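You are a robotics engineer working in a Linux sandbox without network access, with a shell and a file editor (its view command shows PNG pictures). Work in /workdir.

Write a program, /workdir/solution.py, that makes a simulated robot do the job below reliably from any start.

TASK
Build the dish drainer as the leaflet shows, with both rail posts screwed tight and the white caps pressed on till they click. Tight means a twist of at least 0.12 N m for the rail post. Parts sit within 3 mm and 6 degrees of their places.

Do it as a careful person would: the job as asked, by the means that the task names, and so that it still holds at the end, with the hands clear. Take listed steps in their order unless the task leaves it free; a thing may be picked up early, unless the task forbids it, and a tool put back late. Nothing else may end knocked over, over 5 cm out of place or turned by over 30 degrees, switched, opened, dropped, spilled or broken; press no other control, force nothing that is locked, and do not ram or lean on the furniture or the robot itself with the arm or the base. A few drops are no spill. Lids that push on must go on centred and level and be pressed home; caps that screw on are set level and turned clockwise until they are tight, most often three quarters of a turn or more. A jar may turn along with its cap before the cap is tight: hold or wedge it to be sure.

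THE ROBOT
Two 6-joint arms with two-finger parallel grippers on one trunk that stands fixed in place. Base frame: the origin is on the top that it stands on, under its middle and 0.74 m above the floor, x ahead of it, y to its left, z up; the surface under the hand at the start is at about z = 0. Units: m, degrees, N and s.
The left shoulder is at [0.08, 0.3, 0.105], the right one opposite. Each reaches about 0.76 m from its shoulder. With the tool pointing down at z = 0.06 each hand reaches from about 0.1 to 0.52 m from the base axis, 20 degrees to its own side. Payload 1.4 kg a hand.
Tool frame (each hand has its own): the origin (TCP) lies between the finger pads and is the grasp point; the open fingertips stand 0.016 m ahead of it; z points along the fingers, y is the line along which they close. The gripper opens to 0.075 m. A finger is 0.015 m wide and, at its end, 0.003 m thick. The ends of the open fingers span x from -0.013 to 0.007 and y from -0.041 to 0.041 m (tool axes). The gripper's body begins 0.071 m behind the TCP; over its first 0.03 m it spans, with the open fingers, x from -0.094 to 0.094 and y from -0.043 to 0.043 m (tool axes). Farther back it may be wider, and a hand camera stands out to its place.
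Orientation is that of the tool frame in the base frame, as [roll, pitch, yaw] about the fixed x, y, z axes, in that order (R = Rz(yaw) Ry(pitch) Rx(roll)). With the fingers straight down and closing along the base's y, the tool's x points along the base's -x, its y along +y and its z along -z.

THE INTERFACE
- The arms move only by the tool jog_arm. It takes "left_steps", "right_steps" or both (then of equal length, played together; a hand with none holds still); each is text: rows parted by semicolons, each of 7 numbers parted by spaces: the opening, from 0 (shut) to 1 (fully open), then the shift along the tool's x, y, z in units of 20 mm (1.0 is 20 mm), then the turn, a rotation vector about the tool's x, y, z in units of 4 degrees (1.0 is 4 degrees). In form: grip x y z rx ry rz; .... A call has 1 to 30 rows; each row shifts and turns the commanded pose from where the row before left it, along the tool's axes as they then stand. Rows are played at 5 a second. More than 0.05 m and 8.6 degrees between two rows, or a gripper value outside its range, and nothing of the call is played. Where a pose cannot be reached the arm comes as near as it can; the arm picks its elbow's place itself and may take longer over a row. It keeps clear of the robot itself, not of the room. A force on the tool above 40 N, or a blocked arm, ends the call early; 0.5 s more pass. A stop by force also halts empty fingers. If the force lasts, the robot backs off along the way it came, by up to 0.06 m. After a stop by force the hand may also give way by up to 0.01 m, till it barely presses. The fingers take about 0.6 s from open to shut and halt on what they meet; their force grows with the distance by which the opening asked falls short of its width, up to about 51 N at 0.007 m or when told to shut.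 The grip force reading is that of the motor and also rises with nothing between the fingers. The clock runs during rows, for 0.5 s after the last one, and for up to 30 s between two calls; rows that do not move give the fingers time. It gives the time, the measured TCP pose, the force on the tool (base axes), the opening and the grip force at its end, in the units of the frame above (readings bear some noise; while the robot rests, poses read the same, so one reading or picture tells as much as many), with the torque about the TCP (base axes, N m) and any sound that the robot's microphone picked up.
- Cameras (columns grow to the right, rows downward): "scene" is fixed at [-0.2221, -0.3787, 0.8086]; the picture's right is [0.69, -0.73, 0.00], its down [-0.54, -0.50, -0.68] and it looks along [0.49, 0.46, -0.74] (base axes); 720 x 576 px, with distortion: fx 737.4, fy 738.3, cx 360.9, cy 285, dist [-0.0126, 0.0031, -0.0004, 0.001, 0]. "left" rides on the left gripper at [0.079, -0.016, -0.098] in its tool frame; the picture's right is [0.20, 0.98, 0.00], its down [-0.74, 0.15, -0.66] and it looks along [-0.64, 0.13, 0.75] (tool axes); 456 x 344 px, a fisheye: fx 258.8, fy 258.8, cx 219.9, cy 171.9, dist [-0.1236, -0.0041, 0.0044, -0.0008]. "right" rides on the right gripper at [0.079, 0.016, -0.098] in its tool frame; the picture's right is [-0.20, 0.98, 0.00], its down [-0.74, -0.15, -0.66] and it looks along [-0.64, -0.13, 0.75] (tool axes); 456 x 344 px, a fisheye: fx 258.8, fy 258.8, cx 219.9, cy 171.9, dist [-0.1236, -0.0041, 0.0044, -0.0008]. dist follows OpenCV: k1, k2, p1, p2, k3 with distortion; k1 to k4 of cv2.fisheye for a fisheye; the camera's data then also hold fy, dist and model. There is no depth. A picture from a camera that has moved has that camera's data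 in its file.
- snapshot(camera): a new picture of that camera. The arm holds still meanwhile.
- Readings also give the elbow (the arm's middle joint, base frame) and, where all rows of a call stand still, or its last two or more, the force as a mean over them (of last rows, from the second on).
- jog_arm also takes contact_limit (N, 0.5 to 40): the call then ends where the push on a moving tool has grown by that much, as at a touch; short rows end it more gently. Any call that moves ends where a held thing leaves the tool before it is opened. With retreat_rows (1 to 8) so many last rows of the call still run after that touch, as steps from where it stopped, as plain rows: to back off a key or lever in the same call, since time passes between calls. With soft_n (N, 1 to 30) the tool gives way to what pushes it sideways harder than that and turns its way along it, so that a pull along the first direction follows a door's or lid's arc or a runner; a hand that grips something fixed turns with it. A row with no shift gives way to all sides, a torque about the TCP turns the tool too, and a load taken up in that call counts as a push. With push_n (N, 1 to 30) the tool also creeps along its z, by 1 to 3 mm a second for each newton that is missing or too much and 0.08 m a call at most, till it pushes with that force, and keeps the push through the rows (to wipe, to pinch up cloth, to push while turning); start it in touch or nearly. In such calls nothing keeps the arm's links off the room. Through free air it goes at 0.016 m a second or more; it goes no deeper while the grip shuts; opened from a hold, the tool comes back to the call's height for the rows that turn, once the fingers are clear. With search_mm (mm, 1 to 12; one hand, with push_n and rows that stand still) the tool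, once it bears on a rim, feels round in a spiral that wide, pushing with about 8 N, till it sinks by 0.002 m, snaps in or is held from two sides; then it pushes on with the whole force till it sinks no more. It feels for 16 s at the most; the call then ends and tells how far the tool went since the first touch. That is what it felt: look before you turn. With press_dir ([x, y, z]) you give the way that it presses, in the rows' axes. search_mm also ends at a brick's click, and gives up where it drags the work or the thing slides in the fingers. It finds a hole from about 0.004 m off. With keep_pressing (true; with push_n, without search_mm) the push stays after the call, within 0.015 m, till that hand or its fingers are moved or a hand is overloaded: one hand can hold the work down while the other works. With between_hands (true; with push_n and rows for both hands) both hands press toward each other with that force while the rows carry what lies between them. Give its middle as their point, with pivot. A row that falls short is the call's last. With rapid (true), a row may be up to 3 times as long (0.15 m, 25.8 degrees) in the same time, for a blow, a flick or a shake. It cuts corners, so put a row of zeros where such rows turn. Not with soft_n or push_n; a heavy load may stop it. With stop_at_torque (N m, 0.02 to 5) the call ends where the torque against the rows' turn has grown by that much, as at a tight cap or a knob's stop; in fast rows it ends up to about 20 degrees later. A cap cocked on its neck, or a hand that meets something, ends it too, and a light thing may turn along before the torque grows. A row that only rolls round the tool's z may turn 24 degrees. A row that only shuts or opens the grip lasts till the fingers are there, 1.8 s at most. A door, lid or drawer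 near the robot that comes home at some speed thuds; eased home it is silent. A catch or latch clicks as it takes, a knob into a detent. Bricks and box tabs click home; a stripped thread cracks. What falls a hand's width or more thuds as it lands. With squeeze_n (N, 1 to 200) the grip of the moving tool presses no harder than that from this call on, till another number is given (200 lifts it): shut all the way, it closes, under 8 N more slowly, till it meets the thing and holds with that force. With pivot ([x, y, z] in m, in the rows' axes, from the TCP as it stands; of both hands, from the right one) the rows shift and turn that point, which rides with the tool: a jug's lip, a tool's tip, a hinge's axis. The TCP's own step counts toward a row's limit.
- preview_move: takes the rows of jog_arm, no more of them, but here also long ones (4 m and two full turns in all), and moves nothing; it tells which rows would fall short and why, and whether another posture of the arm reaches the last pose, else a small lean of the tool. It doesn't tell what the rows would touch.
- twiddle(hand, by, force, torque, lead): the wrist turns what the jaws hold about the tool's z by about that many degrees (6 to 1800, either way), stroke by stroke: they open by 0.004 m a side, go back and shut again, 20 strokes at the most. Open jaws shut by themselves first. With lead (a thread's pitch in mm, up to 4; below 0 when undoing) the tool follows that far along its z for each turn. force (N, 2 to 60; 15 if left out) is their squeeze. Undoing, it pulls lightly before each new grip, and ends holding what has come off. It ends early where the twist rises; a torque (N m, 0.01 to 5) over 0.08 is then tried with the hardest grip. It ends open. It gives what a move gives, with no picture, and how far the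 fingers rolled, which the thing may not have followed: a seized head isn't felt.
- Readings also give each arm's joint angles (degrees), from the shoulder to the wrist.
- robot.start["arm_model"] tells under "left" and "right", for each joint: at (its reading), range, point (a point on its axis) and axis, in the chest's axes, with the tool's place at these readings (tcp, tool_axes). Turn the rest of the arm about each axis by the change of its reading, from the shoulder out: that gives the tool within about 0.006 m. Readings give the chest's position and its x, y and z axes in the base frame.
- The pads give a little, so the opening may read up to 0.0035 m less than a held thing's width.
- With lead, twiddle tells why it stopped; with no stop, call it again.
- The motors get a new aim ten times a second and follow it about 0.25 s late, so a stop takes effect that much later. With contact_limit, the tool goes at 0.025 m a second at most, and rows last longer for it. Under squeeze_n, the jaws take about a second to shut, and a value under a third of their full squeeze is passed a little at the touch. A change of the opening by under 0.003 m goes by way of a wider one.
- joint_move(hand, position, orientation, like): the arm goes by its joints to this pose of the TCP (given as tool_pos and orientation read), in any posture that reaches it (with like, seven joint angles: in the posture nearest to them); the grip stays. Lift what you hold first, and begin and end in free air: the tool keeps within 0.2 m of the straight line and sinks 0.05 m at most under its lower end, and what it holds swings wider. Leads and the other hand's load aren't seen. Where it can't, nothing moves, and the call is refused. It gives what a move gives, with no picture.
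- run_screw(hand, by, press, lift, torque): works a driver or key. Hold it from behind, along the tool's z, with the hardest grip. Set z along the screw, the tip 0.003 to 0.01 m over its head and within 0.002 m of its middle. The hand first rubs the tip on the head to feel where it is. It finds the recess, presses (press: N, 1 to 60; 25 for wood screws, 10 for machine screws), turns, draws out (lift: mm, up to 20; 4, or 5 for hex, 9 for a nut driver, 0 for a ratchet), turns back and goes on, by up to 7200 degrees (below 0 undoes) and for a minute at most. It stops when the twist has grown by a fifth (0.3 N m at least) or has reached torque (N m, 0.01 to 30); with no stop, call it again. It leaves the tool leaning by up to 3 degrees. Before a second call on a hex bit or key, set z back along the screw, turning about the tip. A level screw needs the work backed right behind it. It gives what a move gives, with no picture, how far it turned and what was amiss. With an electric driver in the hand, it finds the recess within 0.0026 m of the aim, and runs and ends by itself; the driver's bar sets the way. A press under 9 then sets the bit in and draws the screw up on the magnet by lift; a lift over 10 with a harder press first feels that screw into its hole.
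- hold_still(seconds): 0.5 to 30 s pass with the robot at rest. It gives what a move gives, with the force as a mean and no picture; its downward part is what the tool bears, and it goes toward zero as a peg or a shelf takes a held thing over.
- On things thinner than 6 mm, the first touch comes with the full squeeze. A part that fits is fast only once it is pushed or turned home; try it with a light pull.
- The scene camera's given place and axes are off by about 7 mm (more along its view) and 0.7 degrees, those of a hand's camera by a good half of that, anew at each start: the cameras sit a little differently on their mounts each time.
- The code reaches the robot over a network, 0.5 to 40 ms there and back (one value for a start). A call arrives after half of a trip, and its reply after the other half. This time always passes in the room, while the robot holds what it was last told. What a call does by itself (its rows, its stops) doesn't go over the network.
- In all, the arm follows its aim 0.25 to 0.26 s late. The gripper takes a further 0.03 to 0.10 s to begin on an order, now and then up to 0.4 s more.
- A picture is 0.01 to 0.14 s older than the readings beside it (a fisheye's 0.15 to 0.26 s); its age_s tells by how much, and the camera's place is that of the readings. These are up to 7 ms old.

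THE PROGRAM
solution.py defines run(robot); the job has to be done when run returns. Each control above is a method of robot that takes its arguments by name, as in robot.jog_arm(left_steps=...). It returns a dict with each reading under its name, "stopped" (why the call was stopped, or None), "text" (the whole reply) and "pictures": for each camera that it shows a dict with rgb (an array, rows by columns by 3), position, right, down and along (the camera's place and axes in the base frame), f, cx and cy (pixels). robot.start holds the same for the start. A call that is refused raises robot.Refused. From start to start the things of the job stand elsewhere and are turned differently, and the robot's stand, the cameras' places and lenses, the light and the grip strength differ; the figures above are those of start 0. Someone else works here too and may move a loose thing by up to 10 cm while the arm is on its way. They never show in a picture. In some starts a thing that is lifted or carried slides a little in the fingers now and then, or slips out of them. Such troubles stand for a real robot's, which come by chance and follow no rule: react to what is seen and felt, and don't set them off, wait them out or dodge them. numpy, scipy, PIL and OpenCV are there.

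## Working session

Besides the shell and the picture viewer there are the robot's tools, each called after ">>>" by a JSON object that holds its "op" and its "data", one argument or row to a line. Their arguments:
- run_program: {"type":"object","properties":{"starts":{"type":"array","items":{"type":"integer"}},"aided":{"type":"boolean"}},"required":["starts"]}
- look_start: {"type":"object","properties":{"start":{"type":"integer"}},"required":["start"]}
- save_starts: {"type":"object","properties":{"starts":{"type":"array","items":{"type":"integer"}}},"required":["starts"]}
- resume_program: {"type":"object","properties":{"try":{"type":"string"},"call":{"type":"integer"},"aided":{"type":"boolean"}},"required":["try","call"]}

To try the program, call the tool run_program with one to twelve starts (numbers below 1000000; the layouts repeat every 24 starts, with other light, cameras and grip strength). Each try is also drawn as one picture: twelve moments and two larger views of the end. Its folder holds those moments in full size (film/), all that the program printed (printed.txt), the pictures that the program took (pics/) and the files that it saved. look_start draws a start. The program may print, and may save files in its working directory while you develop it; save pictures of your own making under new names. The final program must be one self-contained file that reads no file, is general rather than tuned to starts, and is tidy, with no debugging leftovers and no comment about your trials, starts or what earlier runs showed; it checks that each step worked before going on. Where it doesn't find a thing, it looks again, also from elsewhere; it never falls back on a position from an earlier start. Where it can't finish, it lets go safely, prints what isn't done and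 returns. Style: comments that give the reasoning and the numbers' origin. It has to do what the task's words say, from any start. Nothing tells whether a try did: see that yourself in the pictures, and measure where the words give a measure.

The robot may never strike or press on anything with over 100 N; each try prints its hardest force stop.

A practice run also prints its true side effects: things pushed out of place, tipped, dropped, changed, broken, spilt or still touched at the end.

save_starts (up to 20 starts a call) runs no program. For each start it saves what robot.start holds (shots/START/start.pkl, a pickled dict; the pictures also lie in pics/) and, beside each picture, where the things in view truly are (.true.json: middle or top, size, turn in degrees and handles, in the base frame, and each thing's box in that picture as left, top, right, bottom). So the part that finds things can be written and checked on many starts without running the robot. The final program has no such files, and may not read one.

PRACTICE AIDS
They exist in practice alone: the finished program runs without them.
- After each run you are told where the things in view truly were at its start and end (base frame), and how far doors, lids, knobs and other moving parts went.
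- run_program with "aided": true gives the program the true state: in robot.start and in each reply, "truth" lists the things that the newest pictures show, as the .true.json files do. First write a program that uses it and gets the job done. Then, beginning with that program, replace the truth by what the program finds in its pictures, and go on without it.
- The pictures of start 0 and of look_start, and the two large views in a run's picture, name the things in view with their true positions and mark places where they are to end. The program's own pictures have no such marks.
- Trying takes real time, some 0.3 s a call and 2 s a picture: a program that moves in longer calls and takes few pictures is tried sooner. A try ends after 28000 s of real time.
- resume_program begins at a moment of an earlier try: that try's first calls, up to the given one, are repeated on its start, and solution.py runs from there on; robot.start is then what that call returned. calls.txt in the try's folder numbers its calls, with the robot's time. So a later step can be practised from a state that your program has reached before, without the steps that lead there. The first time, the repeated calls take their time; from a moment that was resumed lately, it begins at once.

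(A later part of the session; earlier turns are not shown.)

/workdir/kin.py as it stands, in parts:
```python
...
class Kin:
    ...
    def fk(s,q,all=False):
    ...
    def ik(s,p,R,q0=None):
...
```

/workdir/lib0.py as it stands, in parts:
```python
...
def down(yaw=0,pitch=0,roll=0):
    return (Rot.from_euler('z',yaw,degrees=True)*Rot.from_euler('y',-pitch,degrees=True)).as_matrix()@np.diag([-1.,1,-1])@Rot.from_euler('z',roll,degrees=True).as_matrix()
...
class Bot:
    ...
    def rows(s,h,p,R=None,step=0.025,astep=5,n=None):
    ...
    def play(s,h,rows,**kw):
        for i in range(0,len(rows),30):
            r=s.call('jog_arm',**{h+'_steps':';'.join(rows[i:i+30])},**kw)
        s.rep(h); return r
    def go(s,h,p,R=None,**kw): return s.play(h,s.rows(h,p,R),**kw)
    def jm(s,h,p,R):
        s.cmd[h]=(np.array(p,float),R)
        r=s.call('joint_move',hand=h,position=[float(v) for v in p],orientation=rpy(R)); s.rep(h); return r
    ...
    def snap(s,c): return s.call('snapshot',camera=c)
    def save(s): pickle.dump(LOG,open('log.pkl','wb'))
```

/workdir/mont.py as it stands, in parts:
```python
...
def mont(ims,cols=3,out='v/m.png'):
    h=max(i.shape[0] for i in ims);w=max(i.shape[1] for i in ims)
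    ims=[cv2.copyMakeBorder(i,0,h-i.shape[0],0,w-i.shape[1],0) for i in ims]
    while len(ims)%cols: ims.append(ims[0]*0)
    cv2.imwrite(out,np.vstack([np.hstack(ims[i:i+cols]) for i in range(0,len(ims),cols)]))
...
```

View /workdir/v/m.png

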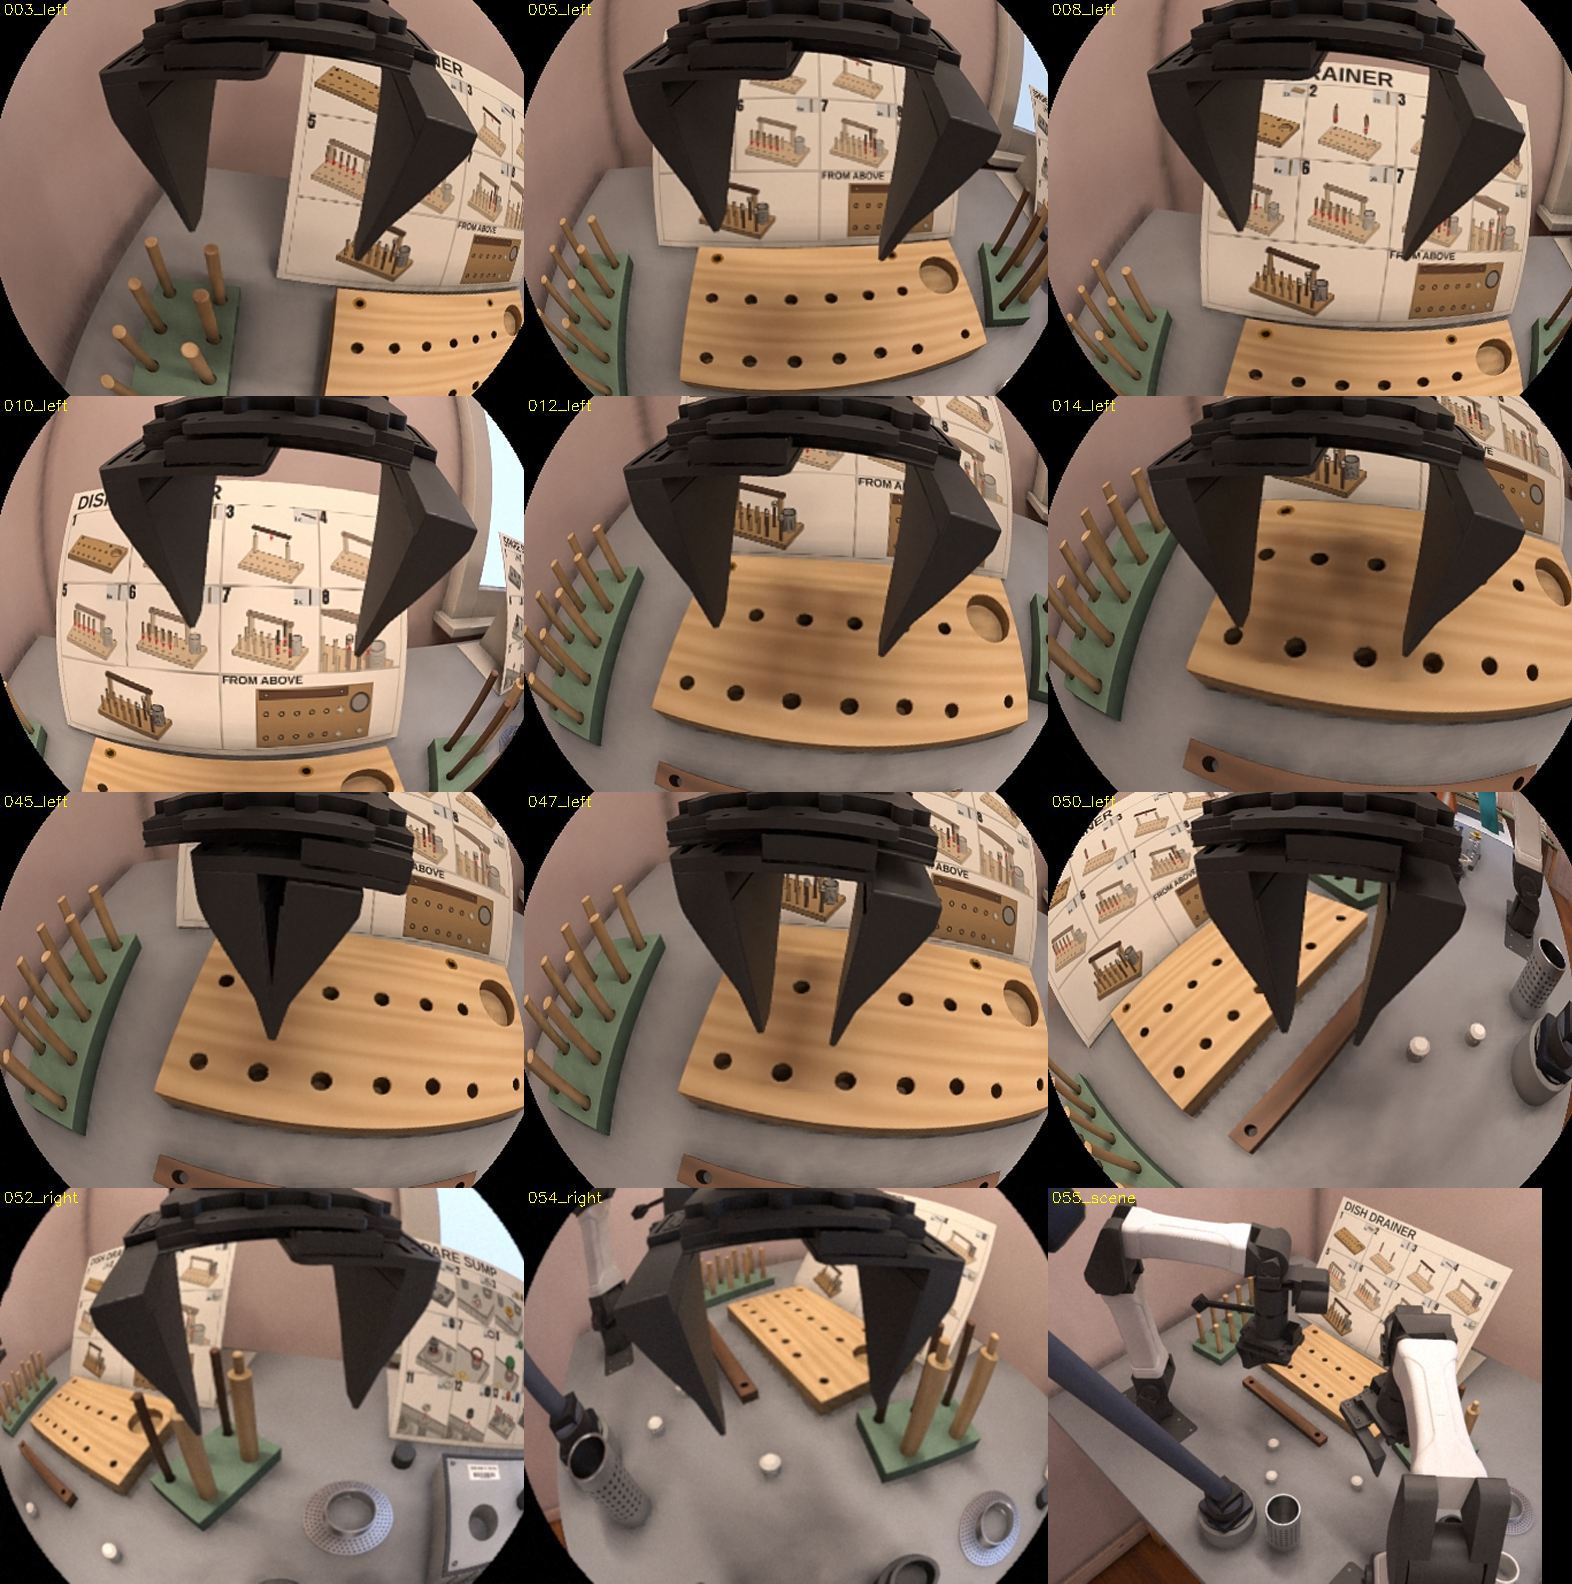

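```bash
cd /workdir; cat > vis0.py <<'EOF'
import numpy as np, cv2, json, glob, pickle
from scipy.spatial.transform import Rotation as Rot
from scipy.optimize import least_squares
np.set_printoptions(precision=4,suppress=True,linewidth=200)
class Cam:
    def __init__(s,d):
        s.d=d; s.p=np.array(d['position'],float); R=np.array([d['right'],d['down'],d['along']],float).T
        u,_,v=np.linalg.svd(R); s.R=u@v
        s.f=np.array([d['f'],d['fy']]);s.c=np.array([d['cx'],d['cy']]);s.k=np.array(d['dist']);s.fish=d['model']=='fisheye'
    def pc(s,X):
        X=np.asarray(X,float);k=s.k
        if s.fish:
            r=np.hypot(X[...,0],X[...,1])+1e-12;t=np.arctan2(r,X[...,2]);t2=t*t
            return s.c+s.f*X[...,:2]*(t*(1+t2*(k[0]+t2*(k[1]+t2*(k[2]+t2*k[3]))))/r)[...,None]
        x=X[...,0]/X[...,2];y=X[...,1]/X[...,2];r2=x*x+y*y;g=1+r2*(k[0]+r2*(k[1]+r2*k[4]))
        return s.c+s.f*np.stack([x*g+2*k[2]*x*y+k[3]*(r2+2*x*x),y*g+k[2]*(r2+2*y*y)+2*k[3]*x*y],-1)
    def proj(s,X): return s.pc((np.asarray(X)-s.p)@s.R)
    def rc(s,uv):
        m=(np.asarray(uv,float)-s.c)/s.f;k=s.k
        if s.fish:
            r=np.linalg.norm(m,axis=-1)+1e-12;t=r.copy()
            for _ in range(20): t2=t*t;t=r/(1+t2*(k[0]+t2*(k[1]+t2*(k[2]+t2*k[3]))))
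            return np.concatenate([m*(np.sin(t)/r)[...,None],np.cos(t)[...,None]],-1)
        X=np.concatenate([m,np.ones_like(m[...,:1])],-1)
        for _ in range(6): X[...,:2]+=m-(s.pc(X)-s.c)/s.f
        return X/np.linalg.norm(X,axis=-1,keepdims=True)
    def ray(s,uv): return s.rc(uv)@s.R.T
    def onz(s,uv,z):
        d=s.ray(uv); return s.p+d*((z-s.p[2])/d[...,2])[...,None]
def load(run,n):
    f=glob.glob('runs/%03d_*/pics/%03d_*.png'%(run,n))[0]
    return cv2.imread(f),Cam(json.load(open(f[:-4]+'.json')))
def holes(im):
    g=im[...,2].astype(np.float32); g=cv2.GaussianBlur(g,(0,0),0.7)
    bg=cv2.morphologyEx(g,cv2.MORPH_CLOSE,cv2.getStructuringElement(cv2.MORPH_ELLIPSE,(27,27)))
    n,l,st,c=cv2.connectedComponentsWithStats((g<0.62*bg).astype(np.uint8))
    out=[]
    for i in range(1,n):
        x,y,w,h,a=st[i]
        if a<8 or a>500 or a<0.55*w*h: continue
        m=(l==i).astype(np.uint8);d1=cv2.dilate(m,np.ones((5,5)));ring=(cv2.dilate(m,np.ones((9,9)))-d1)>0
        col=np.median(im[ring],0)
        if not(col[2]>1.5*col[0] and col[2]>90) or im[ring][:,2].std()>0.12*col[2]: continue
        wgt=np.clip((0.85-g/col[2])/0.4,0,1)*d1;yy,xx=np.mgrid[:g.shape[0],:g.shape[1]]
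        out.append([(wgt*xx).sum()/wgt.sum(),(wgt*yy).sum()/wgt.sum(),wgt.sum()])
    return np.array(out)
EOF
cat > a1.py <<'EOF'
from vis0 import *
for st in (0,2,9,7):
    im=cv2.imread(f'shots/{st}/pics/000_scene.png');c=Cam(json.load(open(f'shots/{st}/pics/000_scene.json')))
    T=[t for t in json.load(open(f'shots/{st}/pics/000_scene.true.json'))['things'] if t['name']=='drainer base'][0]
    H=holes(im);P=c.onz(H[:,:2],0.028)
    L=(P-T['centre'])@Rot.from_euler('z',T['yaw'],degrees=True).as_matrix()
    L=L[np.lexsort((L[:,0],np.round(L[:,1]/0.04)))]
    print(st,[tuple(int(v) for v in np.round(l[:2]*1000)) for l in L])
EOF
python3 a1.py
```

```text
0 [(75, -63), (139, -64), (-338, -22), (-120, -57), (-81, -58), (-42, -58), (-3, -58), (36, -58), (-119, 11), (-80, 11), (-41, 11), (-2, 11), (37, 10), (76, 10), (-119, 63), (76, 62)]
2 [(-150, -51), (-109, -51), (-69, -50), (-28, -50), (12, -50), (53, -55), (118, -54), (-151, 20), (-110, 20), (-69, 21), (-29, 21), (12, 21), (52, 21), (-151, 74), (52, 75)]
9 [(113, -185), (-155, -42), (-114, -43), (-74, -43), (-33, -44), (7, -44), (47, -50), (113, -51), (-155, 29), (-114, 27), (-74, 27), (-33, 27), (7, 26), (47, 25), (-156, 82), (47, 79)]
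7 [(60, -64), (125, -64), (-140, -58), (-100, -58), (-60, -58), (-20, -58), (20, -59), (-140, 12), (-100, 12), (-60, 12), (-20, 11), (21, 11), (60, 11), (-140, 65), (61, 64)]
```

```bash
cd /workdir; cat > a2.py <<'EOF'
from vis0 import *
from mont import mont
import copy
M=np.array([(-135+40*i,15) for i in range(5)]+[(-135+40*i,-55) for i in range(5)]+[(65,15),(65,-60),(130,-60),(-135,68),(65,68)])/1000
Rb=Rot.from_euler('z',-91,degrees=True).as_matrix();pb=np.array([.385,.076,0])
W=lambda M:np.c_[M,np.full(len(M),0.028)]@Rb.T+pb
def moved(c,x):
    d=copy.copy(c);d.R=Rot.from_rotvec(x[3:6]).as_matrix()@c.R;d.p=c.p+x[:3];return d
D=[]
for n in (3,5,8,12,14,45,47,50,54,52):
    im,c=load(3,n);H=holes(im)
    if len(H)<4: continue
    P=c.proj(W(M));best=None
    for h in H:
        for p in P:
            s=h[:2]-p
            if np.linalg.norm(s)>40: continue
            d=np.linalg.norm(P[:,None]+s-H[None,:,:2],axis=2).min(1);sc=np.exp(-(d/6)**2).sum()
            if best is None or sc>best[0]: best=(sc,s)
    P=P+best[1];x=np.zeros(6)
    for th in (9,5,2):
        d=np.linalg.norm(P[:,None]-H[None,:,:2],axis=2);i=np.where(d.min(1)<th)[0];j=d.argmin(1)[i]
        r=least_squares(lambda x:np.r_[(moved(c,x).proj(W(M)[i])-H[j,:2]).ravel(),x*3],x);x=r.x;P=moved(c,x).proj(W(M))
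    print(n,len(i),'rms',r.fun[:-6].std().round(2),c.p,(x[:3]*1000).round(1),np.degrees(x[3:]).round(2))
    if len(i)>7: D.append((c,i,H[j,:2],x,im))
def f(z):
    MM=M+z[:30].reshape(15,2)
    return np.concatenate([(moved(c,z[30+6*k:36+6*k]).proj(W(MM)[i])-h).ravel() for k,(c,i,h,x,im) in enumerate(D)]+[z[:20]*1000,z[20:30]*10])
r=least_squares(f,np.r_[np.zeros(30),np.concatenate([d[3] for d in D])]);print(r.fun.std());print(((M+r.x[:30].reshape(15,2))*1000).round(1).tolist())
ims=[]
for k in (1,2):
    c,i,h,x,im=D[k];c=moved(c,x)
    u,v=np.meshgrid(np.arange(-180,180,.25),np.arange(100,-100,-.25))
    uv=c.proj(W(np.c_[u.ravel(),v.ravel()]/1000)).reshape(*u.shape,2).astype(np.float32)
    o=cv2.remap(im,uv,None,cv2.INTER_CUBIC)
    q=lambda a,b:(int((a+180)*4),int((100-b)*4))
    cv2.rectangle(o,q(-160,85),q(160,-85),(0,255,0),1)
    for m in M*1000: cv2.circle(o,q(*m),26,(0,255,0),1)
    cv2.circle(o,q(122,40),120,(0,255,0),1)
    ims.append(o)
mont(ims[:1],1)
EOF
python3 a2.py
```

```text
3 9 rms 0.22 [0.2879 0.2794 0.2716] [4.6 5.1 4.3] [ 0.28  2.14 -1.65]
5 9 rms 0.07 [0.2299 0.1253 0.28  ] [ 15.5 -17.8  -0.5] [ 1.48  0.69 -3.26]
8 8 rms 0.09 [0.2963 0.1521 0.278 ] [0.9 5.5 4.7] [ 1.72  4.27 -2.18]
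12 10 rms 0.11 [0.2533 0.1056 0.2138] [10.3  4.1  5.7] [ 1.53 -0.01 -3.32]
14 9 rms 0.16 [0.252  0.1325 0.1658] [ 8.5  2.1 12.6] [ 1.56  2.67 -1.66]
45 13 rms 0.11 [0.2536 0.1361 0.1967] [9.2 8.3 2.4] [ 1.35  2.21 -1.63]
47 12 rms 0.13 [0.2536 0.1359 0.1967] [9.1 8.2 2.5] [ 1.42  2.2  -1.64]
50 10 rms 0.08 [0.1588 0.2137 0.2569] [15.1 -0.4 -2.5] [1.94 1.01 0.75]
54 5 rms 0.07 [ 0.157  -0.2747  0.262 ] [-4.7 -0.7  1.5] [ 2.19 -0.95  0.96]
52 5 rms 0.06 [ 0.192  -0.3153  0.279 ] [-1.6  2.  -2.2] [ 1.07 -2.56  0.91]
0.08378131551648796
[[-135.1, 15.0], [-94.9, 14.9], [-54.9, 15.0], [-14.9, 15.1], [25.0, 15.0], [-135.1, -55.1], [-94.9, -55.0], [-55.0, -54.9], [-15.0, -55.0], [24.9, -55.0], [64.9, 14.9], [64.8, -60.1], [129.5, -60.1], [-135.3, 69.1], [65.6, 68.7]]
```

View /workdir/v/m.png

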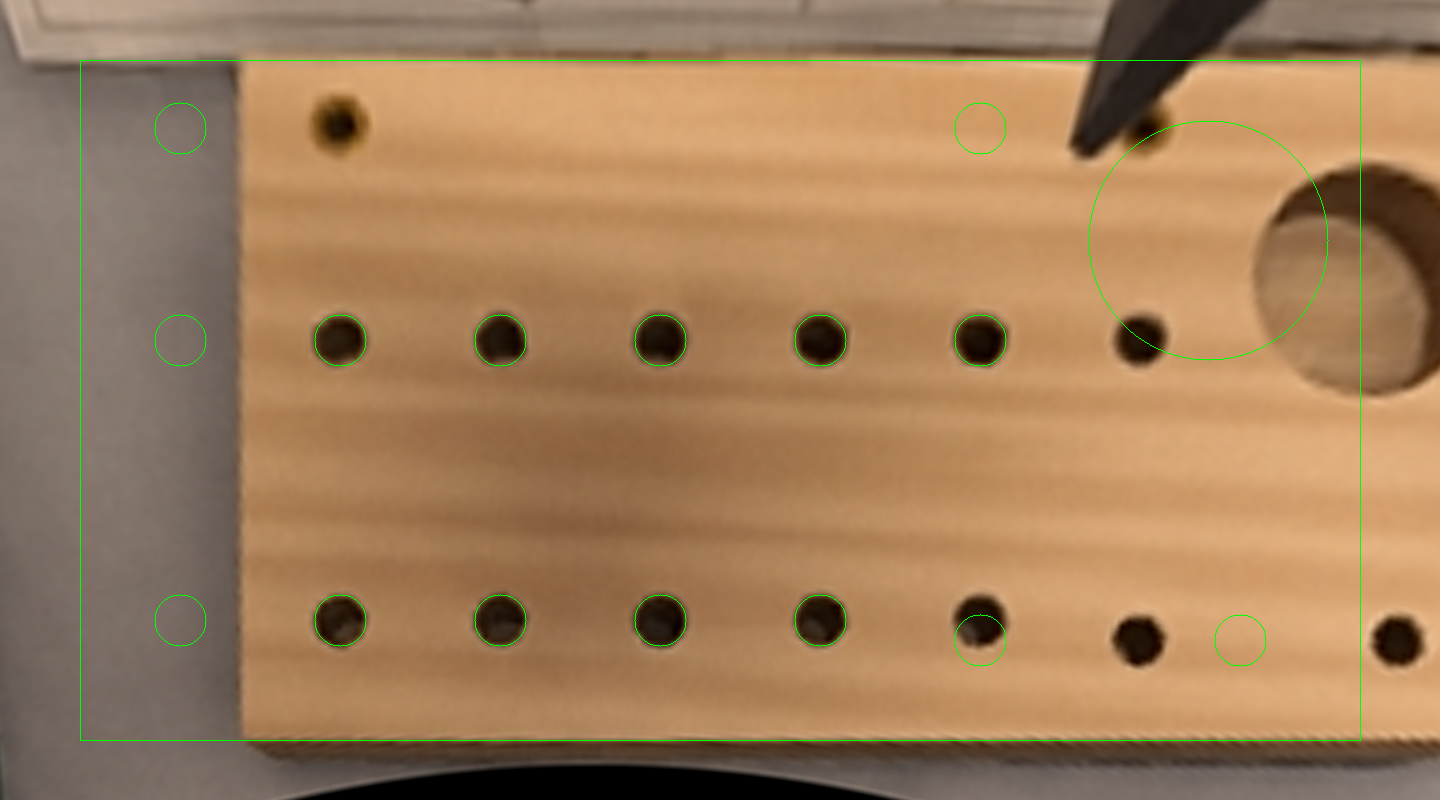

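```bash
cd /workdir; sed -n '1,/^def down/p' kin.py | head -n -1 > /tmp/k.py; cat lib0.py /tmp/k.py > solution.py; cat >> solution.py <<'EOF'
def run(robot):
    b=Bot(robot)
    rng=np.random.default_rng(1)
    K={h:Kin(robot.start['arm_model'][h],np.array(robot.start['chest position'])) for h in ('left','right')}
    try:
        b.go('left',[0.39,0.295,0.2],down(0,15))
        b.go('right',[0.39,-0.295,0.22],down(0,20))
        b.grip['left']=b.grip['right']=0.16
        b.jm('left',[0.33,0.15,0.18],down(-10,12))
        n=0
        while n<50:
            p=np.array([rng.uniform(0.24,0.40),rng.uniform(-0.02,0.22),rng.uniform(0.09,0.2)])
            az=np.degrees(np.arctan2(0.09-p[1],0.48-p[0]))+rng.uniform(-35,35)
            R=down(az,rng.uniform(-5,25))@Rot.from_euler('x',rng.uniform(-15,15),degrees=True).as_matrix()
            q,e=K['left'].ik(p,R)
            if e>1e-4 or q[4]>85: continue
            b.go('left',p,R); b.snap('left'); n+=1
        b.go('left',[0.33,0.2,0.18],down(-10,12))
        b.go('left',[0.3,0.3,0.2],down(0,12))
        b.go('right',[0.22,-0.2,0.22],down(30,20))
        b.jm('right',[0.25,-0.02,0.18],down(40,15))
        n=0
        while n<30:
            p=np.array([rng.uniform(0.24,0.36),rng.uniform(0.0,0.12),rng.uniform(0.12,0.2)])
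            az=np.degrees(np.arctan2(0.12-p[1],0.45-p[0]))+rng.uniform(-15,35)
            R=down(az,rng.uniform(0,30))@Rot.from_euler('x',rng.uniform(-15,15),degrees=True).as_matrix()
            q,e=K['right'].ik(p,R)
            if e>1e-4 or q[4]>85 or q[3]<35: continue
            b.go('right',p,R); b.snap('right'); n+=1
    finally:
        b.save()
EOF
cat > a3.py <<'EOF'
from kin import *
np.set_printoptions(precision=2,suppress=True,linewidth=200)
d=pickle.load(open('shots/0/start.pkl','rb'))
k=Kin(d['arm_model']['left'],np.array(d['chest position']))
L=pickle.load(open('runs/003_start0/log.pkl','rb'))
for n,(name,kw,r,_,t,cmd) in enumerate(L[:40]):
    if 'left_tool_pos' not in r: continue
    q,e=k.ik(*cmd['left']);qr=np.array(r['left_joint angles']);p,R=k.fk(qr)
    print(n+1,q[k.idx],(qr-q)[k.idx],((p-r['left_tool_pos'])*1000).round(1))
EOF
python3 a3.py
```

```text
1 [ 0.84 11.14 74.22 79.64 90.22  0.81] [-0.24  0.46  0.78  0.36 -0.62 -0.11] [-0.4  0.2 -0.6]
2 [ 0.84 11.14 74.22 79.64 90.22  0.81] [-0.14  0.46  0.68  0.36 -0.62 -0.11] [-0.1 -0.5 -0.4]
4 [33.08 13.04 71.65 84.24 94.68 22.62] [-0.18 -0.74  1.15 -1.04 -1.68 -2.22] [ 0.2  0.1 -0.4]
6 [22.59 16.52 64.14 75.38 97.34 16.03] [ 0.61 -1.22  1.46  1.02 -0.34  1.17] [ 0.1  0.1 -0. ]
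8 [ 37.78  30.5   44.44  78.95 100.47  20.34] [-0.18 -1.6   2.06 -1.45 -1.07 -0.34] [-0.3  0.  -0.3]
10 [29.8  19.87 82.27 77.87 90.   29.8 ] [ 0.1   1.23 -0.37  0.43  1.1  -0.8 ] [ 0.1 -0.1 -0.2]
12 [25.51 17.63 96.68 65.7  90.   25.51] [ 0.29  1.67 -0.88  1.6   0.7   0.69] [-0.1 -0.3  0.1]
14 [25.51 16.79 90.9  72.31 90.   25.51] [ 0.19  1.41  0.7  -1.41  0.7   0.29] [-0.3  0.2 -0.3]
15 [25.44 16.99 90.63 72.37 90.   25.44] [ 0.26  1.21  0.87 -0.47  0.7   0.36] [-0.3  0.1 -0.5]
16 [25.37 17.2  90.37 72.44 90.   25.37] [ 0.33  1.    0.93 -0.54  0.7   0.43] [ 0.1 -0.2 -0.4]
17 [25.23 17.6  89.84 72.56 90.   25.23] [ 0.37  0.6   0.96 -0.46  0.7   0.37] [-0.1  0.1 -0.2]
18 [24.95 18.41 88.77 72.82 90.   24.95] [ 0.25 -0.21  1.13 -0.52  0.7   0.35] [ 0.  -0.2 -0.1]
19 [25.02 18.21 89.04 72.76 90.   25.02] [ 0.28 -0.01  0.86 -0.46  0.7   0.28] [-0.1 -0.6 -0.2]
20 [25.09 18.   89.31 72.69 90.   25.09] [ 0.11  0.2   0.59 -0.39  0.7   0.21] [ 0.  -0.1 -0.3]
21 [25.23 17.6  89.84 72.56 90.   25.23] [ 0.07  0.6   0.06 -0.26  0.7   0.07] [-0.2 -0.5 -0.4]
22 [25.51 16.79 90.9  72.31 90.   25.51] [-0.11  1.31 -1.   -0.01  0.7  -0.21] [-0.1 -0.1 -0.1]
23 [25.36 16.7  91.02 72.28 90.   25.36] [ 0.04  1.4  -1.02  0.02  0.7  -0.06] [-0.2 -0.3 -0.1]
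24 [25.21 16.6  91.14 72.25 90.   25.21] [ 0.09  1.4  -0.84  0.05  0.7   0.09] [ 0.2  0.1 -0.4]
25 [24.91 16.42 91.39 72.2  90.   24.91] [ 0.29  1.38 -0.69  0.1   0.7   0.39] [ 0.2  0.  -0.2]
26 [24.31 16.05 91.86 72.09 90.   24.31] [ 0.49  1.45 -0.86  0.21  0.7   0.59] [ 0.   0.2 -0.2]
27 [24.46 16.14 91.75 72.12 90.   24.46] [ 0.34  1.26 -0.75  0.18  0.7   0.44] [ 0.  -0.   0.2]
28 [24.61 16.23 91.63 72.14 90.   24.61] [ 0.29  1.17 -0.63  0.16  0.7   0.29] [-0.1 -0.3  0.3]
29 [24.91 16.42 91.39 72.2  90.   24.91] [ 0.09  0.98 -0.39  0.1   0.7  -0.01] [ 0.3  0.  -0. ]
30 [25.51 16.79 90.9  72.31 90.   25.51] [-0.31  0.71  0.1  -0.01  0.7  -0.51] [ 0.2 -0.3 -0.1]
31 [25.51 16.78 90.69 72.54 90.   25.51] [-0.31  0.72  0.31 -0.14  0.7  -0.51] [-0.1 -0.  -0.3]
32 [25.51 16.77 90.48 72.76 90.   25.51] [-0.31  0.63  0.52 -0.36  0.7  -0.51] [ 0.  -0.   0.1]
33 [25.51 16.74 90.06 73.21 90.   25.51] [-0.31  0.66  0.94 -0.61  0.7  -0.51] [-0.   0.1 -0.1]
34 [25.51 16.7  89.2  74.1  90.   25.51] [-0.31  0.7   1.3  -0.8   0.7  -0.51] [ 0.2  0.  -0.2]
35 [25.51 16.71 89.42 73.88 90.   25.51] [-0.21  0.69  1.08 -0.48  0.7  -0.51] [ 0.4  0.1 -0.1]
36 [25.51 16.72 89.63 73.65 90.   25.51] [-0.21  0.68  0.87 -0.25  0.7  -0.51] [ 0.1  0.1 -0.2]
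37 [25.51 16.74 90.06 73.21 90.   25.51] [-0.21  0.66  0.44  0.09  0.7  -0.51] [ 0.2  0.2 -0.2]
38 [25.51 16.79 90.9  72.31 90.   25.51] [-0.21  0.61 -0.4   0.39  0.7  -0.51] [ 0.4 -0.  -0.1]
39 [25.51 16.79 90.9  72.31 90.   25.51] [-0.21  0.61 -0.4   0.19  0.6  -0.51] [ 0.4 -0.3 -0. ]
```

>>> {"op": "run_program", "data": {
  "starts": [0],
  "aided": true
}}

```text
start 0: the program ran to its end; ended at 167 s after 167 calls; force stops 0; side effects: none; picture: runs/004_start0/film.png
truly, at the start (base frame, m): drainer base middle [0.385, 0.076, 0.014], turned -91.0 degrees; plate peg middle [0.253, 0.38, 0.054], turned -83.0 degrees; plate peg middle [0.298, 0.385, 0.054], turned -83.0 degrees; plate peg middle [0.343, 0.391, 0.054], turned -83.0 degrees; plate peg middle [0.387, 0.397, 0.054], turned -83.0 degrees; plate peg middle [0.432, 0.403, 0.054], turned -83.0 degrees; plate peg middle [0.26, 0.326, 0.054], turned -83.0 degrees; plate peg middle [0.305, 0.332, 0.054], turned -83.0 degrees; plate peg middle [0.349, 0.338, 0.054], turned -83.0 degrees; plate peg middle [0.394, 0.343, 0.054], turned -83.0 degrees; plate peg middle [0.439, 0.349, 0.054], turned -83.0 degrees; glass peg middle [0.34, -0.137, 0.074], turned -110.0 degrees; glass peg middle [0.387, -0.154, 0.074], turned -110.0 degrees; glass peg middle [0.434, -0.171, 0.074], turned -110.0 degrees; cloth rail middle [0.245, 0.108, 0.008], turned -92.0 degrees; cutlery cup middle [0.045, -0.093, 0.05], turned 99.0 degrees
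truly, at the end (base frame, m): drainer base middle [0.385, 0.076, 0.014], turned -91.0 degrees; plate peg middle [0.253, 0.38, 0.054], turned -83.0 degrees; plate peg middle [0.298, 0.385, 0.054], turned -83.0 degrees; plate peg middle [0.343, 0.391, 0.054], turned -83.0 degrees; plate peg middle [0.387, 0.397, 0.054], turned -83.0 degrees; plate peg middle [0.432, 0.403, 0.054], turned -83.0 degrees; plate peg middle [0.26, 0.326, 0.054], turned -83.0 degrees; plate peg middle [0.305, 0.332, 0.054], turned -83.0 degrees; plate peg middle [0.349, 0.338, 0.054], turned -83.0 degrees; plate peg middle [0.394, 0.343, 0.054], turned -83.0 degrees; plate peg middle [0.439, 0.349, 0.054], turned -83.0 degrees; glass peg middle [0.34, -0.137, 0.074], turned -110.0 degrees; glass peg middle [0.387, -0.154, 0.074], turned -110.0 degrees; glass peg middle [0.434, -0.171, 0.074], turned -110.0 degrees; cloth rail middle [0.245, 0.108, 0.008], turned -92.0 degrees; cutlery cup middle [0.045, -0.093, 0.05], turned 99.0 degrees
0 right t=137.3 cmd [0.3346 0.0602 0.1381] err mm [1.2 0.3 3.4] deg [1.4 0.3 1.1] F [-2.7, -6.2, -2.6] w 0.0119 None [] 1.3s
132 right t=139.1 cmd [0.2613 0.0987 0.144 ] err mm [ 6.4 -2.1  3.7] deg [ 0.1 -1.9 -1.6] F [-2.8, -6.8, -3.6] w 0.0119 None [] 1.3s
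134 right t=140.6 cmd [0.3021 0.0154 0.162 ] err mm [ 0.1  0.5 -6.2] deg [-1.8  0.5 -2.8] F [3.8, 4.3, 2.8] w 0.0119 None [] 1.2s
136 right t=142.5 cmd [0.2921 0.1045 0.1507] err mm [-6.2 -7.5  0.2] deg [-0.9  1.5  2.6] F [-1.5, -5.2, -3.3] w 0.0119 None [] 1.5s
138 right t=144.3 cmd [0.2817 0.0099 0.172 ] err mm [ -2.6   9.5 -14.7] deg [ 0.3  1.3 -0.8] F [0.4, 2.6, -0.6] w 0.0119 None [] 1.5s
140 right t=145.5 cmd [0.3312 0.019  0.136 ] err mm [-1.6 -1.4  9.8] deg [ 0.1 -0.9 -1.5] F [-0.1, 0.4, 1.7] w 0.0119 None [] 1.0s
142 right t=146.9 cmd [0.2661 0.0597 0.1278] err mm [-1.1  0.1  1.2] deg [0.8 0.8 1.8] F [-2.2, -6.1, -3.3] w 0.0119 None [] 1.1s
144 right t=148.8 cmd [0.2923 0.0968 0.1388] err mm [-2.8 -8.3 -8.8] deg [-2.5  0.3 -1.1] F [-2.3, -1.7, -3.0] w 0.0119 None [] 1.5s
146 right t=150.1 cmd [0.2559 0.058  0.1487] err mm [  1.    4.4 -13.8] deg [-0.3  1.5  1.5] F [0.7, 1.0, -1.7] w 0.0119 None [] 1.0s
148 right t=152.2 cmd [0.2917 0.0335 0.1722] err mm [ 1.4 -2.  -7.8] deg [-2.1  0.5 -2.3] F [0.8, 3.2, 0.5] w 0.0119 None [] 1.3s
150 right t=153.2 cmd [0.2919 0.0328 0.1475] err mm [ -0.4  -6.3 -10.2] deg [-3.6  1.2 -2. ] F [3.2, 3.8, 1.6] w 0.0119 None [] 0.7s
152 right t=155.5 cmd [0.28   0.0382 0.1835] err mm [1.  1.3 2.1] deg [ 1.6 -0.3  1.9] F [-1.7, -5.2, -2.9] w 0.0119 None [] 1.9s
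154 right t=157.3 cmd [0.2757 0.0465 0.1334] err mm [-1.5  0.5  0.4] deg [1.1 1.1 1.6] F [-2.0, -5.7, -3.1] w 0.0119 None [] 1.3s
156 right t=159.2 cmd [0.3361 0.0399 0.1472] err mm [ 2.9 -0.9  3.9] deg [-0.1 -2.1 -2.1] F [-4.7, -4.5, -3.4] w 0.0119 None [] 1.5s
158 right t=160.4 cmd [0.3254 0.1046 0.1417] err mm [ -5.1  -3.8 -13.5] deg [-2.5  2.8  1.4] F [3.3, 5.1, 2.8] w 0.0119 None [] 1.0s
160 right t=162.1 cmd [0.3385 0.0284 0.1841] err mm [  2.2   5.  -14.9] deg [-0.8  0.6 -2.2] F [-0.3, 0.9, -2.3] w 0.0119 None [] 1.5s
162 right t=163.8 cmd [0.2576 0.1168 0.1412] err mm [-1.5 -4.2 -7. ] deg [-2.1  0.9  2.5] F [2.2, 4.7, 1.5] w 0.0119 None [] 1.5s
164 right t=165.4 cmd [0.2769 0.0417 0.1352] err mm [ 4.3  8.7 -3.6] deg [ 0.6 -0.1 -2. ] F [2.7, 5.3, 1.9] w 0.0119 None [] 1.2s
166 right t=167.4 cmd [0.3127 0.0258 0.1757] err mm [-3.4  5.3  3.9] deg [ 1.9 -0.8  2.6] F [-3.3, -3.9, -3.4] w 0.0119 None [] 1.4s
```

```bash
cd /workdir; cat > a4.py <<'EOF'
from vis0 import *
from kin import Kin
import sys,copy
M=np.array([(-135+40*i,15) for i in range(5)]+[(-135+40*i,-55) for i in range(5)]+[(65,15),(65,-60),(130,-60),(-135,69),(65,69)])/1000
M3=np.c_[M,np.full(15,0.028)]
def pnp(c,R,p,X,uv,it=4):
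    for _ in range(it):
        Y=(X-p)@R;u=c.pc(Y)
        Jy=np.stack([(c.pc(Y+e*1e-6)-u)/1e-6 for e in np.eye(3)],-1)@R.T
        J=np.concatenate([-Jy,np.cross(Jy,(X-p)[:,None,:])],-1).reshape(-1,6)/0.3
        r=(uv-u).ravel()/0.3
        up=R@c.R[2]
        Jp=np.zeros((3,6));Jp[0,2]=1/0.01;Jp[1,4]=1/0.06;Jp[2,3]=-1/0.06
        rp=np.array([(c.p[2]-p[2])/0.01,-up[0]/0.06,-up[1]/0.06])
        d=np.linalg.solve(J.T@J+Jp.T@Jp+1e-3*np.eye(6),J.T@r+Jp.T@rp)
        p=p+d[:3];R=cv2.Rodrigues(d[3:])[0]@R
    return R,p,rp@rp
def find(im,c):
    H=holes(im)
    if len(H)<5: return None
    H=H[:,:2];P=c.onz(H,0.028);z=P[:,0]+1j*P[:,1];m=M[:,0]+1j*M[:,1]
    i,j=np.triu_indices(len(z),1);a,b=np.where(~np.eye(15,dtype=bool))
    s=(m[b]-m[a])[None]/(z[j]-z[i])[:,None];D=np.abs(z[j]-z[i])[:,None]
    k,l=np.where((np.abs(np.log(np.abs(s)))<0.15)&(D>0.06)&(D<0.15))
    s=s[k,l];t=m[a[l]]-s*z[i[k]]
    Z=s[:,None]*z+t[:,None];d=np.abs(Z[:,:,None]-m);idx=d.argmin(2);d=d.min(2)
    sc=np.exp(-(d/0.008)**2).sum(1);seen=set();res=[]
    for h in np.argsort(-sc)[:200]:
        key=tuple(np.where(d[h]<0.01,idx[h],-1))
        if key in seen: continue
        seen.add(key)
        if len(seen)>12:break
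        Rz=Rot.from_euler('z',np.angle(s[h])).as_matrix();pc=s[h]*(c.p[0]+1j*c.p[1])+t[h]
        R=Rz@c.R;p=np.array([pc.real,pc.imag,c.p[2]]);jj=np.where(d[h]<0.007)[0];ii=idx[h][jj]
        for th in (4,2,1,1):
            if len(ii)<4:break
            R,p,pr=pnp(c,R,p,M3[ii],H[jj],3)
            dd=np.linalg.norm(c.pc((M3-p)@R)[:,None]-H,axis=2);ii=np.where(dd.min(1)<th)[0];jj=dd.argmin(1)[ii]
        else: res.append((np.exp(-(dd.min(1)/0.8)**2).sum()-0.1*pr,len(ii),R,p))
    return max(res,key=lambda r:r[0]) if res else None
if __name__=='__main__':
    d=pickle.load(open('shots/0/start.pkl','rb'))
    L=pickle.load(open('runs/004_start0/log.pkl','rb'))
    fs=sorted(glob.glob('runs/004_start0/pics/*.png'))[3:]
    Rb=Rot.from_euler('z',-91,degrees=True).as_matrix();pb=np.array([.385,.076,0])
    out=[];fi=0;prev=None
    for name,kw,r,_,t,cmd in L:
        if name!='snapshot': prev,last=(last if 'last' in dir() else r),r;continue
        f=fs[fi];fi+=1;h=kw['camera']
        im=cv2.imread(f);c=Cam(json.load(open(f[:-4]+'.json')))
        o=find(im,c)
        if o is None or o[1]<8: print(f,'none');continue
        R=Rb@o[2];p=Rb@o[3]+pb
        out.append(dict(h=h,q=np.array(last[h+'_joint angles']),qp=np.array(prev[h+'_joint angles']),cmd=cmd[h],tp=np.array(last[h+'_tool_pos']),tR=Rot.from_euler('xyz',last[h+'_orientation'],degrees=True).as_matrix(),cp=c.p,cR=c.R,p=p,R=R,n=o[1]))
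    pickle.dump(out,open('cal.pkl','wb'))
    np.set_printoptions(precision=1,suppress=True,linewidth=200,formatter={'float':lambda v:'%5.1f'%v})
    for o in out[::3]:
        k=Kin(d['arm_model'][o['h']],np.array(d['chest position']))
        dR=o['R']@o['cR'].T;tp=o['p']+dR@(o['tp']-o['cp']);tR=dR@o['tR']
        q0,_=k.ik(o['tp'],o['tR'],o['q']);q1,_=k.ik(tp,tR,o['q']);qc,_=k.ik(*o['cmd'],o['q'])
        print(o['h'][0],o['n'],q0[k.idx],(q1-q0)[k.idx],(q0-qc)[k.idx],(tp-o['tp'])*1000)
EOF
python3 a4.py
```

```text
runs/004_start0/pics/010_left.png none
runs/004_start0/pics/053_left.png none
runs/004_start0/pics/072_left.png none
runs/004_start0/pics/077_left.png none
runs/004_start0/pics/111_left.png none
l 11 [ 19.2   8.0  99.7  70.1  93.2  14.3] [  0.6   2.8  -5.0   4.2   0.2  -1.6] [  0.1   0.7  -1.0   1.6  -0.1   0.6] [  4.1  -2.7   9.0]
l 10 [ 47.3  15.1  79.6  72.9 102.9  89.7] [ -1.9   0.3   0.2   1.4  -0.7  -6.4] [ -0.4  -0.8   1.0  -0.8  -1.1  -2.0] [  0.3  15.0  -4.5]
l 11 [ 22.2  -1.2  96.9  79.7  83.1  22.5] [  0.4   3.4  -3.2   1.4   1.3   1.0] [  0.4   0.9  -0.9  -0.7   1.4   2.3] [  8.8  -2.4  -1.2]
l 11 [ 41.2  -3.2 105.2  68.7 101.4  43.9] [ -2.8   2.1  -1.8   1.2  -0.3  -7.6] [ -0.0   1.1  -0.9  -0.8  -0.5  -1.8] [  9.9  13.1  -1.0]
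l 14 [ 44.8  34.2  59.1  83.5 103.3  69.3] [ -1.6   1.9  -2.3   2.4  -0.5  -5.1] [ -0.2   1.6  -0.7  -0.4  -1.2  -1.5] [  4.2  12.0  -2.9]
l 12 [ 16.4  18.9  70.1  78.3  77.8  -5.1] [  1.3   2.1  -2.0   2.2   1.5   1.7] [  0.2  -1.7   2.1  -1.9   1.9   2.5] [ -2.4  -4.5  -4.5]
l 12 [ 26.9  27.3  71.2  75.7  86.7  59.3] [ -0.8   1.7  -2.3   2.8   1.3  -4.4] [  0.5  -1.5   1.7  -0.6   1.4  -0.7] [  0.7  11.8  -2.3]
l 13 [ 45.1   2.0 109.9  54.2 109.2  37.7] [ -3.0   0.6  -1.6   2.6  -1.5  -8.0] [ -0.4  -1.3   1.1   0.4  -1.5  -2.6] [  4.8  17.5   3.5]
l 14 [ 27.4   6.8  90.9  63.3  92.1 -16.7] [  0.8   2.3  -2.8   2.9   1.0   2.1] [  0.3  -0.9   1.6   0.2   1.5   2.7] [ -1.7  -2.6  -0.4]
l 11 [ 28.9   8.0  88.5  64.2 107.2  12.2] [  0.2   2.4  -2.6   3.0  -0.9   0.8] [  0.6  -1.2   1.5   1.0  -0.6   3.0] [ -2.2  -3.8  -2.8]
l 12 [ 34.0  19.3  87.3  63.0 100.4 -14.6] [ -0.4   2.8  -3.5   4.8   0.5  -0.0] [  0.5  -0.1   0.3   1.5   1.3   2.2] [ -2.3   6.1  -1.0]
l 12 [ 36.5   6.6  91.2  75.6  92.8  27.7] [ -3.0   3.5  -2.6   3.0   1.2  -7.0] [ -0.2   0.9  -0.5   0.9   0.9  -2.2] [ 11.8  20.6  -5.0]
l 11 [ 32.9   9.5  83.9  82.2  82.8   9.9] [ -0.3   2.2  -1.5   0.6   2.1  -0.2] [  0.3   0.1   1.7  -1.4   1.9   1.8] [  8.5   3.9  -5.5]
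l 9 [ 46.6  13.7  87.6  82.4 105.1  54.2] [ -3.9  -1.1   1.9  -0.7  -0.3  -6.3] [  0.0  -1.0   1.2  -2.1  -1.0  -1.3] [  8.3  22.3  -1.3]
l 11 [ 31.4  12.8  87.8  78.2  98.5  49.6] [ -2.1   0.8  -0.9   0.1  -0.4  -6.1] [ -0.3  -0.8   0.8  -1.5  -0.8  -1.8] [  7.1  11.5   0.2]
r 15 [ 58.6  26.6  61.8  66.6  96.7  31.4] [  1.2  -1.1   0.8   0.4  -0.7  -3.0] [ -0.4  -1.2   1.0   1.7  -1.0  -1.6] [-11.3  -0.7   3.6]
r 15 [ 60.4  42.1  46.6  76.7 106.6  59.0] [  0.8   0.4  -1.0  -1.4  -1.6  -4.7] [ -0.3  -1.7   2.1  -2.3  -1.3  -2.5] [ -5.4  10.0   2.3]
r 13 [ 57.6  19.7  71.2  63.9  85.3  10.1] [  2.4  -0.8   0.9  -0.1   1.7  -0.4] [  0.2   1.5  -1.0   1.9   1.7   1.0] [-12.7   2.9   0.1]
r 15 [ 61.1  24.4  63.0  75.3 100.7  32.4] [  1.2  -0.1  -0.4  -0.4  -0.4  -2.0] [ -0.4  -0.5  -1.7  -0.3   0.6  -1.3] [ -6.2   6.0   2.7]
r 12 [ 59.5  37.1  49.6  78.6  91.3  36.6] [  0.9  -0.3   0.1  -1.3   1.3  -1.2] [ -0.2  -0.9   0.5  -0.7   1.9   0.9] [  0.2   5.0   2.4]
r 14 [ 60.0  26.8  63.5  79.7 106.7  24.6] [  2.0   0.2  -0.2  -1.8  -1.3   0.7] [  0.4   1.6   0.8  -1.6  -1.0   1.5] [-10.9  17.4  -1.2]
r 14 [ 57.7  30.7  64.4  64.1  90.8  21.0] [  1.6  -0.8   1.0  -0.9   0.7  -1.1] [  0.2  -0.1   1.6   0.8   1.5   0.8] [ -8.8   4.4   1.2]
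r 14 [ 49.0  17.4  82.9  57.9  73.1 -12.2] [  2.2  -1.5  -0.3   0.8   1.9  -0.5] [  0.2   1.6  -0.7   2.2   2.2   1.5] [ -9.6   3.0   9.8]
r 15 [ 46.9  31.5  58.3  72.1  86.0  22.3] [  2.3  -2.0   1.9  -1.7   1.8   0.4] [  0.3  -1.4   1.3  -1.4   2.2   1.8] [-10.0   7.1   5.6]
r 13 [ 62.3  23.8  75.8  52.3  90.3  25.6] [  0.2  -0.3  -0.5   0.9  -1.2  -4.9] [ -0.3   1.2  -0.9   1.9  -1.2  -2.5] [ -3.3  -2.3   3.9]/workdir/vis0.py:45: RuntimeWarning: invalid value encountered in scalar divide
  out.append([(wgt*xx).sum()/wgt.sum(),(wgt*yy).sum()/wgt.sum(),wgt.sum()])
/workdir/a4.py:23: RuntimeWarning: invalid value encountered in divide
  s=(m[b]-m[a])[None]/(z[j]-z[i])[:,None];D=np.abs(z[j]-z[i])[:,None]
```

```bash
cd /workdir; cat >> lib0.py <<'EOF'
def poserows(b,h,poses):
    out=[]
    for p,R in poses: out+=b.rows(h,p,R,n=1)
    return out
EOF
cat lib0.py /tmp/k.py > solution.py; cat >> solution.py <<'EOF'
def run(robot):
    b=Bot(robot); b.rep=lambda h:None
    rng=np.random.default_rng(1)
    K={h:Kin(robot.start['arm_model'][h],np.array(robot.start['chest position'])) for h in ('left','right')}
    k=K['left']
    def dith(p,R,amps,D):
        q,_=k.ik(p,R,b.last['left_joint angles'])
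        return poserows(b,'left',[k.fk(q+a*(-1)**i*D) for i,a in enumerate(amps)]+[(p,R)]*2)
    D=np.array([0.45,1.2,0,1.3,1.3,1.2,1.2])
    try:
        b.go('left',[0.39,0.295,0.2],down(0,15))
        b.grip['left']=b.grip['right']=0.16
        b.jm('left',[0.33,0.15,0.18],down(-10,12))
        n=0
        while n<36:
            p=np.array([rng.uniform(0.24,0.38),rng.uniform(-0.02,0.22),rng.uniform(0.09,0.2)])
            az=np.degrees(np.arctan2(0.09-p[1],0.48-p[0]))+rng.uniform(-35,35)
            R=down(az,rng.uniform(-5,22))@Rot.from_euler('x',rng.uniform(-15,15),degrees=True).as_matrix()
            q,e=K['left'].ik(p,R)
            if e>1e-4 or q[4]>84: continue
            b.play('left',b.rows('left',p,R)+b.rows('left',p,R,n=4)); b.snap('left'); n+=1
            if n%2:
                b.play('left',dith(p,R,np.linspace(1.7,0.6,8),D)); b.snap('left')
        p=np.array([0.38,0.15,0.12]);R=down(-10,15)
        b.go('left',p,R)
        for amps in (np.linspace(1.7,0.6,8),np.linspace(1.7,0.6,16),np.linspace(1.3,0.7,8),np.linspace(1.7,0.8,4)):
            for i in range(10):
                pp=p+rng.uniform(-0.004,0.004,3)
                b.play('left',dith(pp,R,amps,D))
    finally:
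        b.save()
EOF

```

```text
(no output)
```

>>> {"op": "run_program", "data": {
  "starts": [0],
  "aided": true
}}

```text
start 0: the program crashed; ended at 4 s after 5 calls; force stops 0; side effects: none; picture: runs/005_start0/film.png
truly, at the start (base frame, m): drainer base middle [0.385, 0.076, 0.014], turned -91.0 degrees; plate peg middle [0.253, 0.38, 0.054], turned -83.0 degrees; plate peg middle [0.298, 0.385, 0.054], turned -83.0 degrees; plate peg middle [0.343, 0.391, 0.054], turned -83.0 degrees; plate peg middle [0.387, 0.397, 0.054], turned -83.0 degrees; plate peg middle [0.432, 0.403, 0.054], turned -83.0 degrees; plate peg middle [0.26, 0.326, 0.054], turned -83.0 degrees; plate peg middle [0.305, 0.332, 0.054], turned -83.0 degrees; plate peg middle [0.349, 0.338, 0.054], turned -83.0 degrees; plate peg middle [0.394, 0.343, 0.054], turned -83.0 degrees; plate peg middle [0.439, 0.349, 0.054], turned -83.0 degrees; glass peg middle [0.34, -0.137, 0.074], turned -110.0 degrees; glass peg middle [0.387, -0.154, 0.074], turned -110.0 degrees; glass peg middle [0.434, -0.171, 0.074], turned -110.0 degrees; cloth rail middle [0.245, 0.108, 0.008], turned -92.0 degrees; cutlery cup middle [0.045, -0.093, 0.05], turned 99.0 degrees
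truly, at the end (base frame, m): drainer base middle [0.385, 0.076, 0.014], turned -91.0 degrees; plate peg middle [0.253, 0.38, 0.054], turned -83.0 degrees; plate peg middle [0.298, 0.385, 0.054], turned -83.0 degrees; plate peg middle [0.343, 0.391, 0.054], turned -83.0 degrees; plate peg middle [0.387, 0.397, 0.054], turned -83.0 degrees; plate peg middle [0.432, 0.403, 0.054], turned -83.0 degrees; plate peg middle [0.26, 0.326, 0.054], turned -83.0 degrees; plate peg middle [0.305, 0.332, 0.054], turned -83.0 degrees; plate peg middle [0.349, 0.338, 0.054], turned -83.0 degrees; plate peg middle [0.394, 0.343, 0.054], turned -83.0 degrees; plate peg middle [0.439, 0.349, 0.054], turned -83.0 degrees; glass peg middle [0.34, -0.137, 0.074], turned -110.0 degrees; glass peg middle [0.387, -0.154, 0.074], turned -110.0 degrees; glass peg middle [0.434, -0.171, 0.074], turned -110.0 degrees; cloth rail middle [0.245, 0.108, 0.008], turned -92.0 degrees; cutlery cup middle [0.045, -0.093, 0.05], turned 99.0 degrees
Traceback (most recent call last):
  File "solution.py", line 98, in run
    b.play('left',dith(p,R,np.linspace(1.7,0.6,8),D)); b.snap('left')
    ~~~~~~^^^^^^^^^^^^^^^^^^^^^^^^^^^^^^^^^^^^^^^^^^^
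  File "solution.py", line 33, in play
    r=s.call('jog_arm',**{h+'_steps':';'.join(rows[i:i+30])},**kw)
  File "solution.py", line 16, in call
    r=getattr(s.r,name)(**kw)
Refused: row 2 steps farther than a row can; nothing moved
```

```bash
cd /workdir; sed -i 's/D=np.array(\[0.45,1.2,0,1.3,1.3,1.2,1.2\])/D=np.array([0.45,1.2,0,-1.3,1.3,1.2,1.2])/' solution.py
```

```text
(no output)
```

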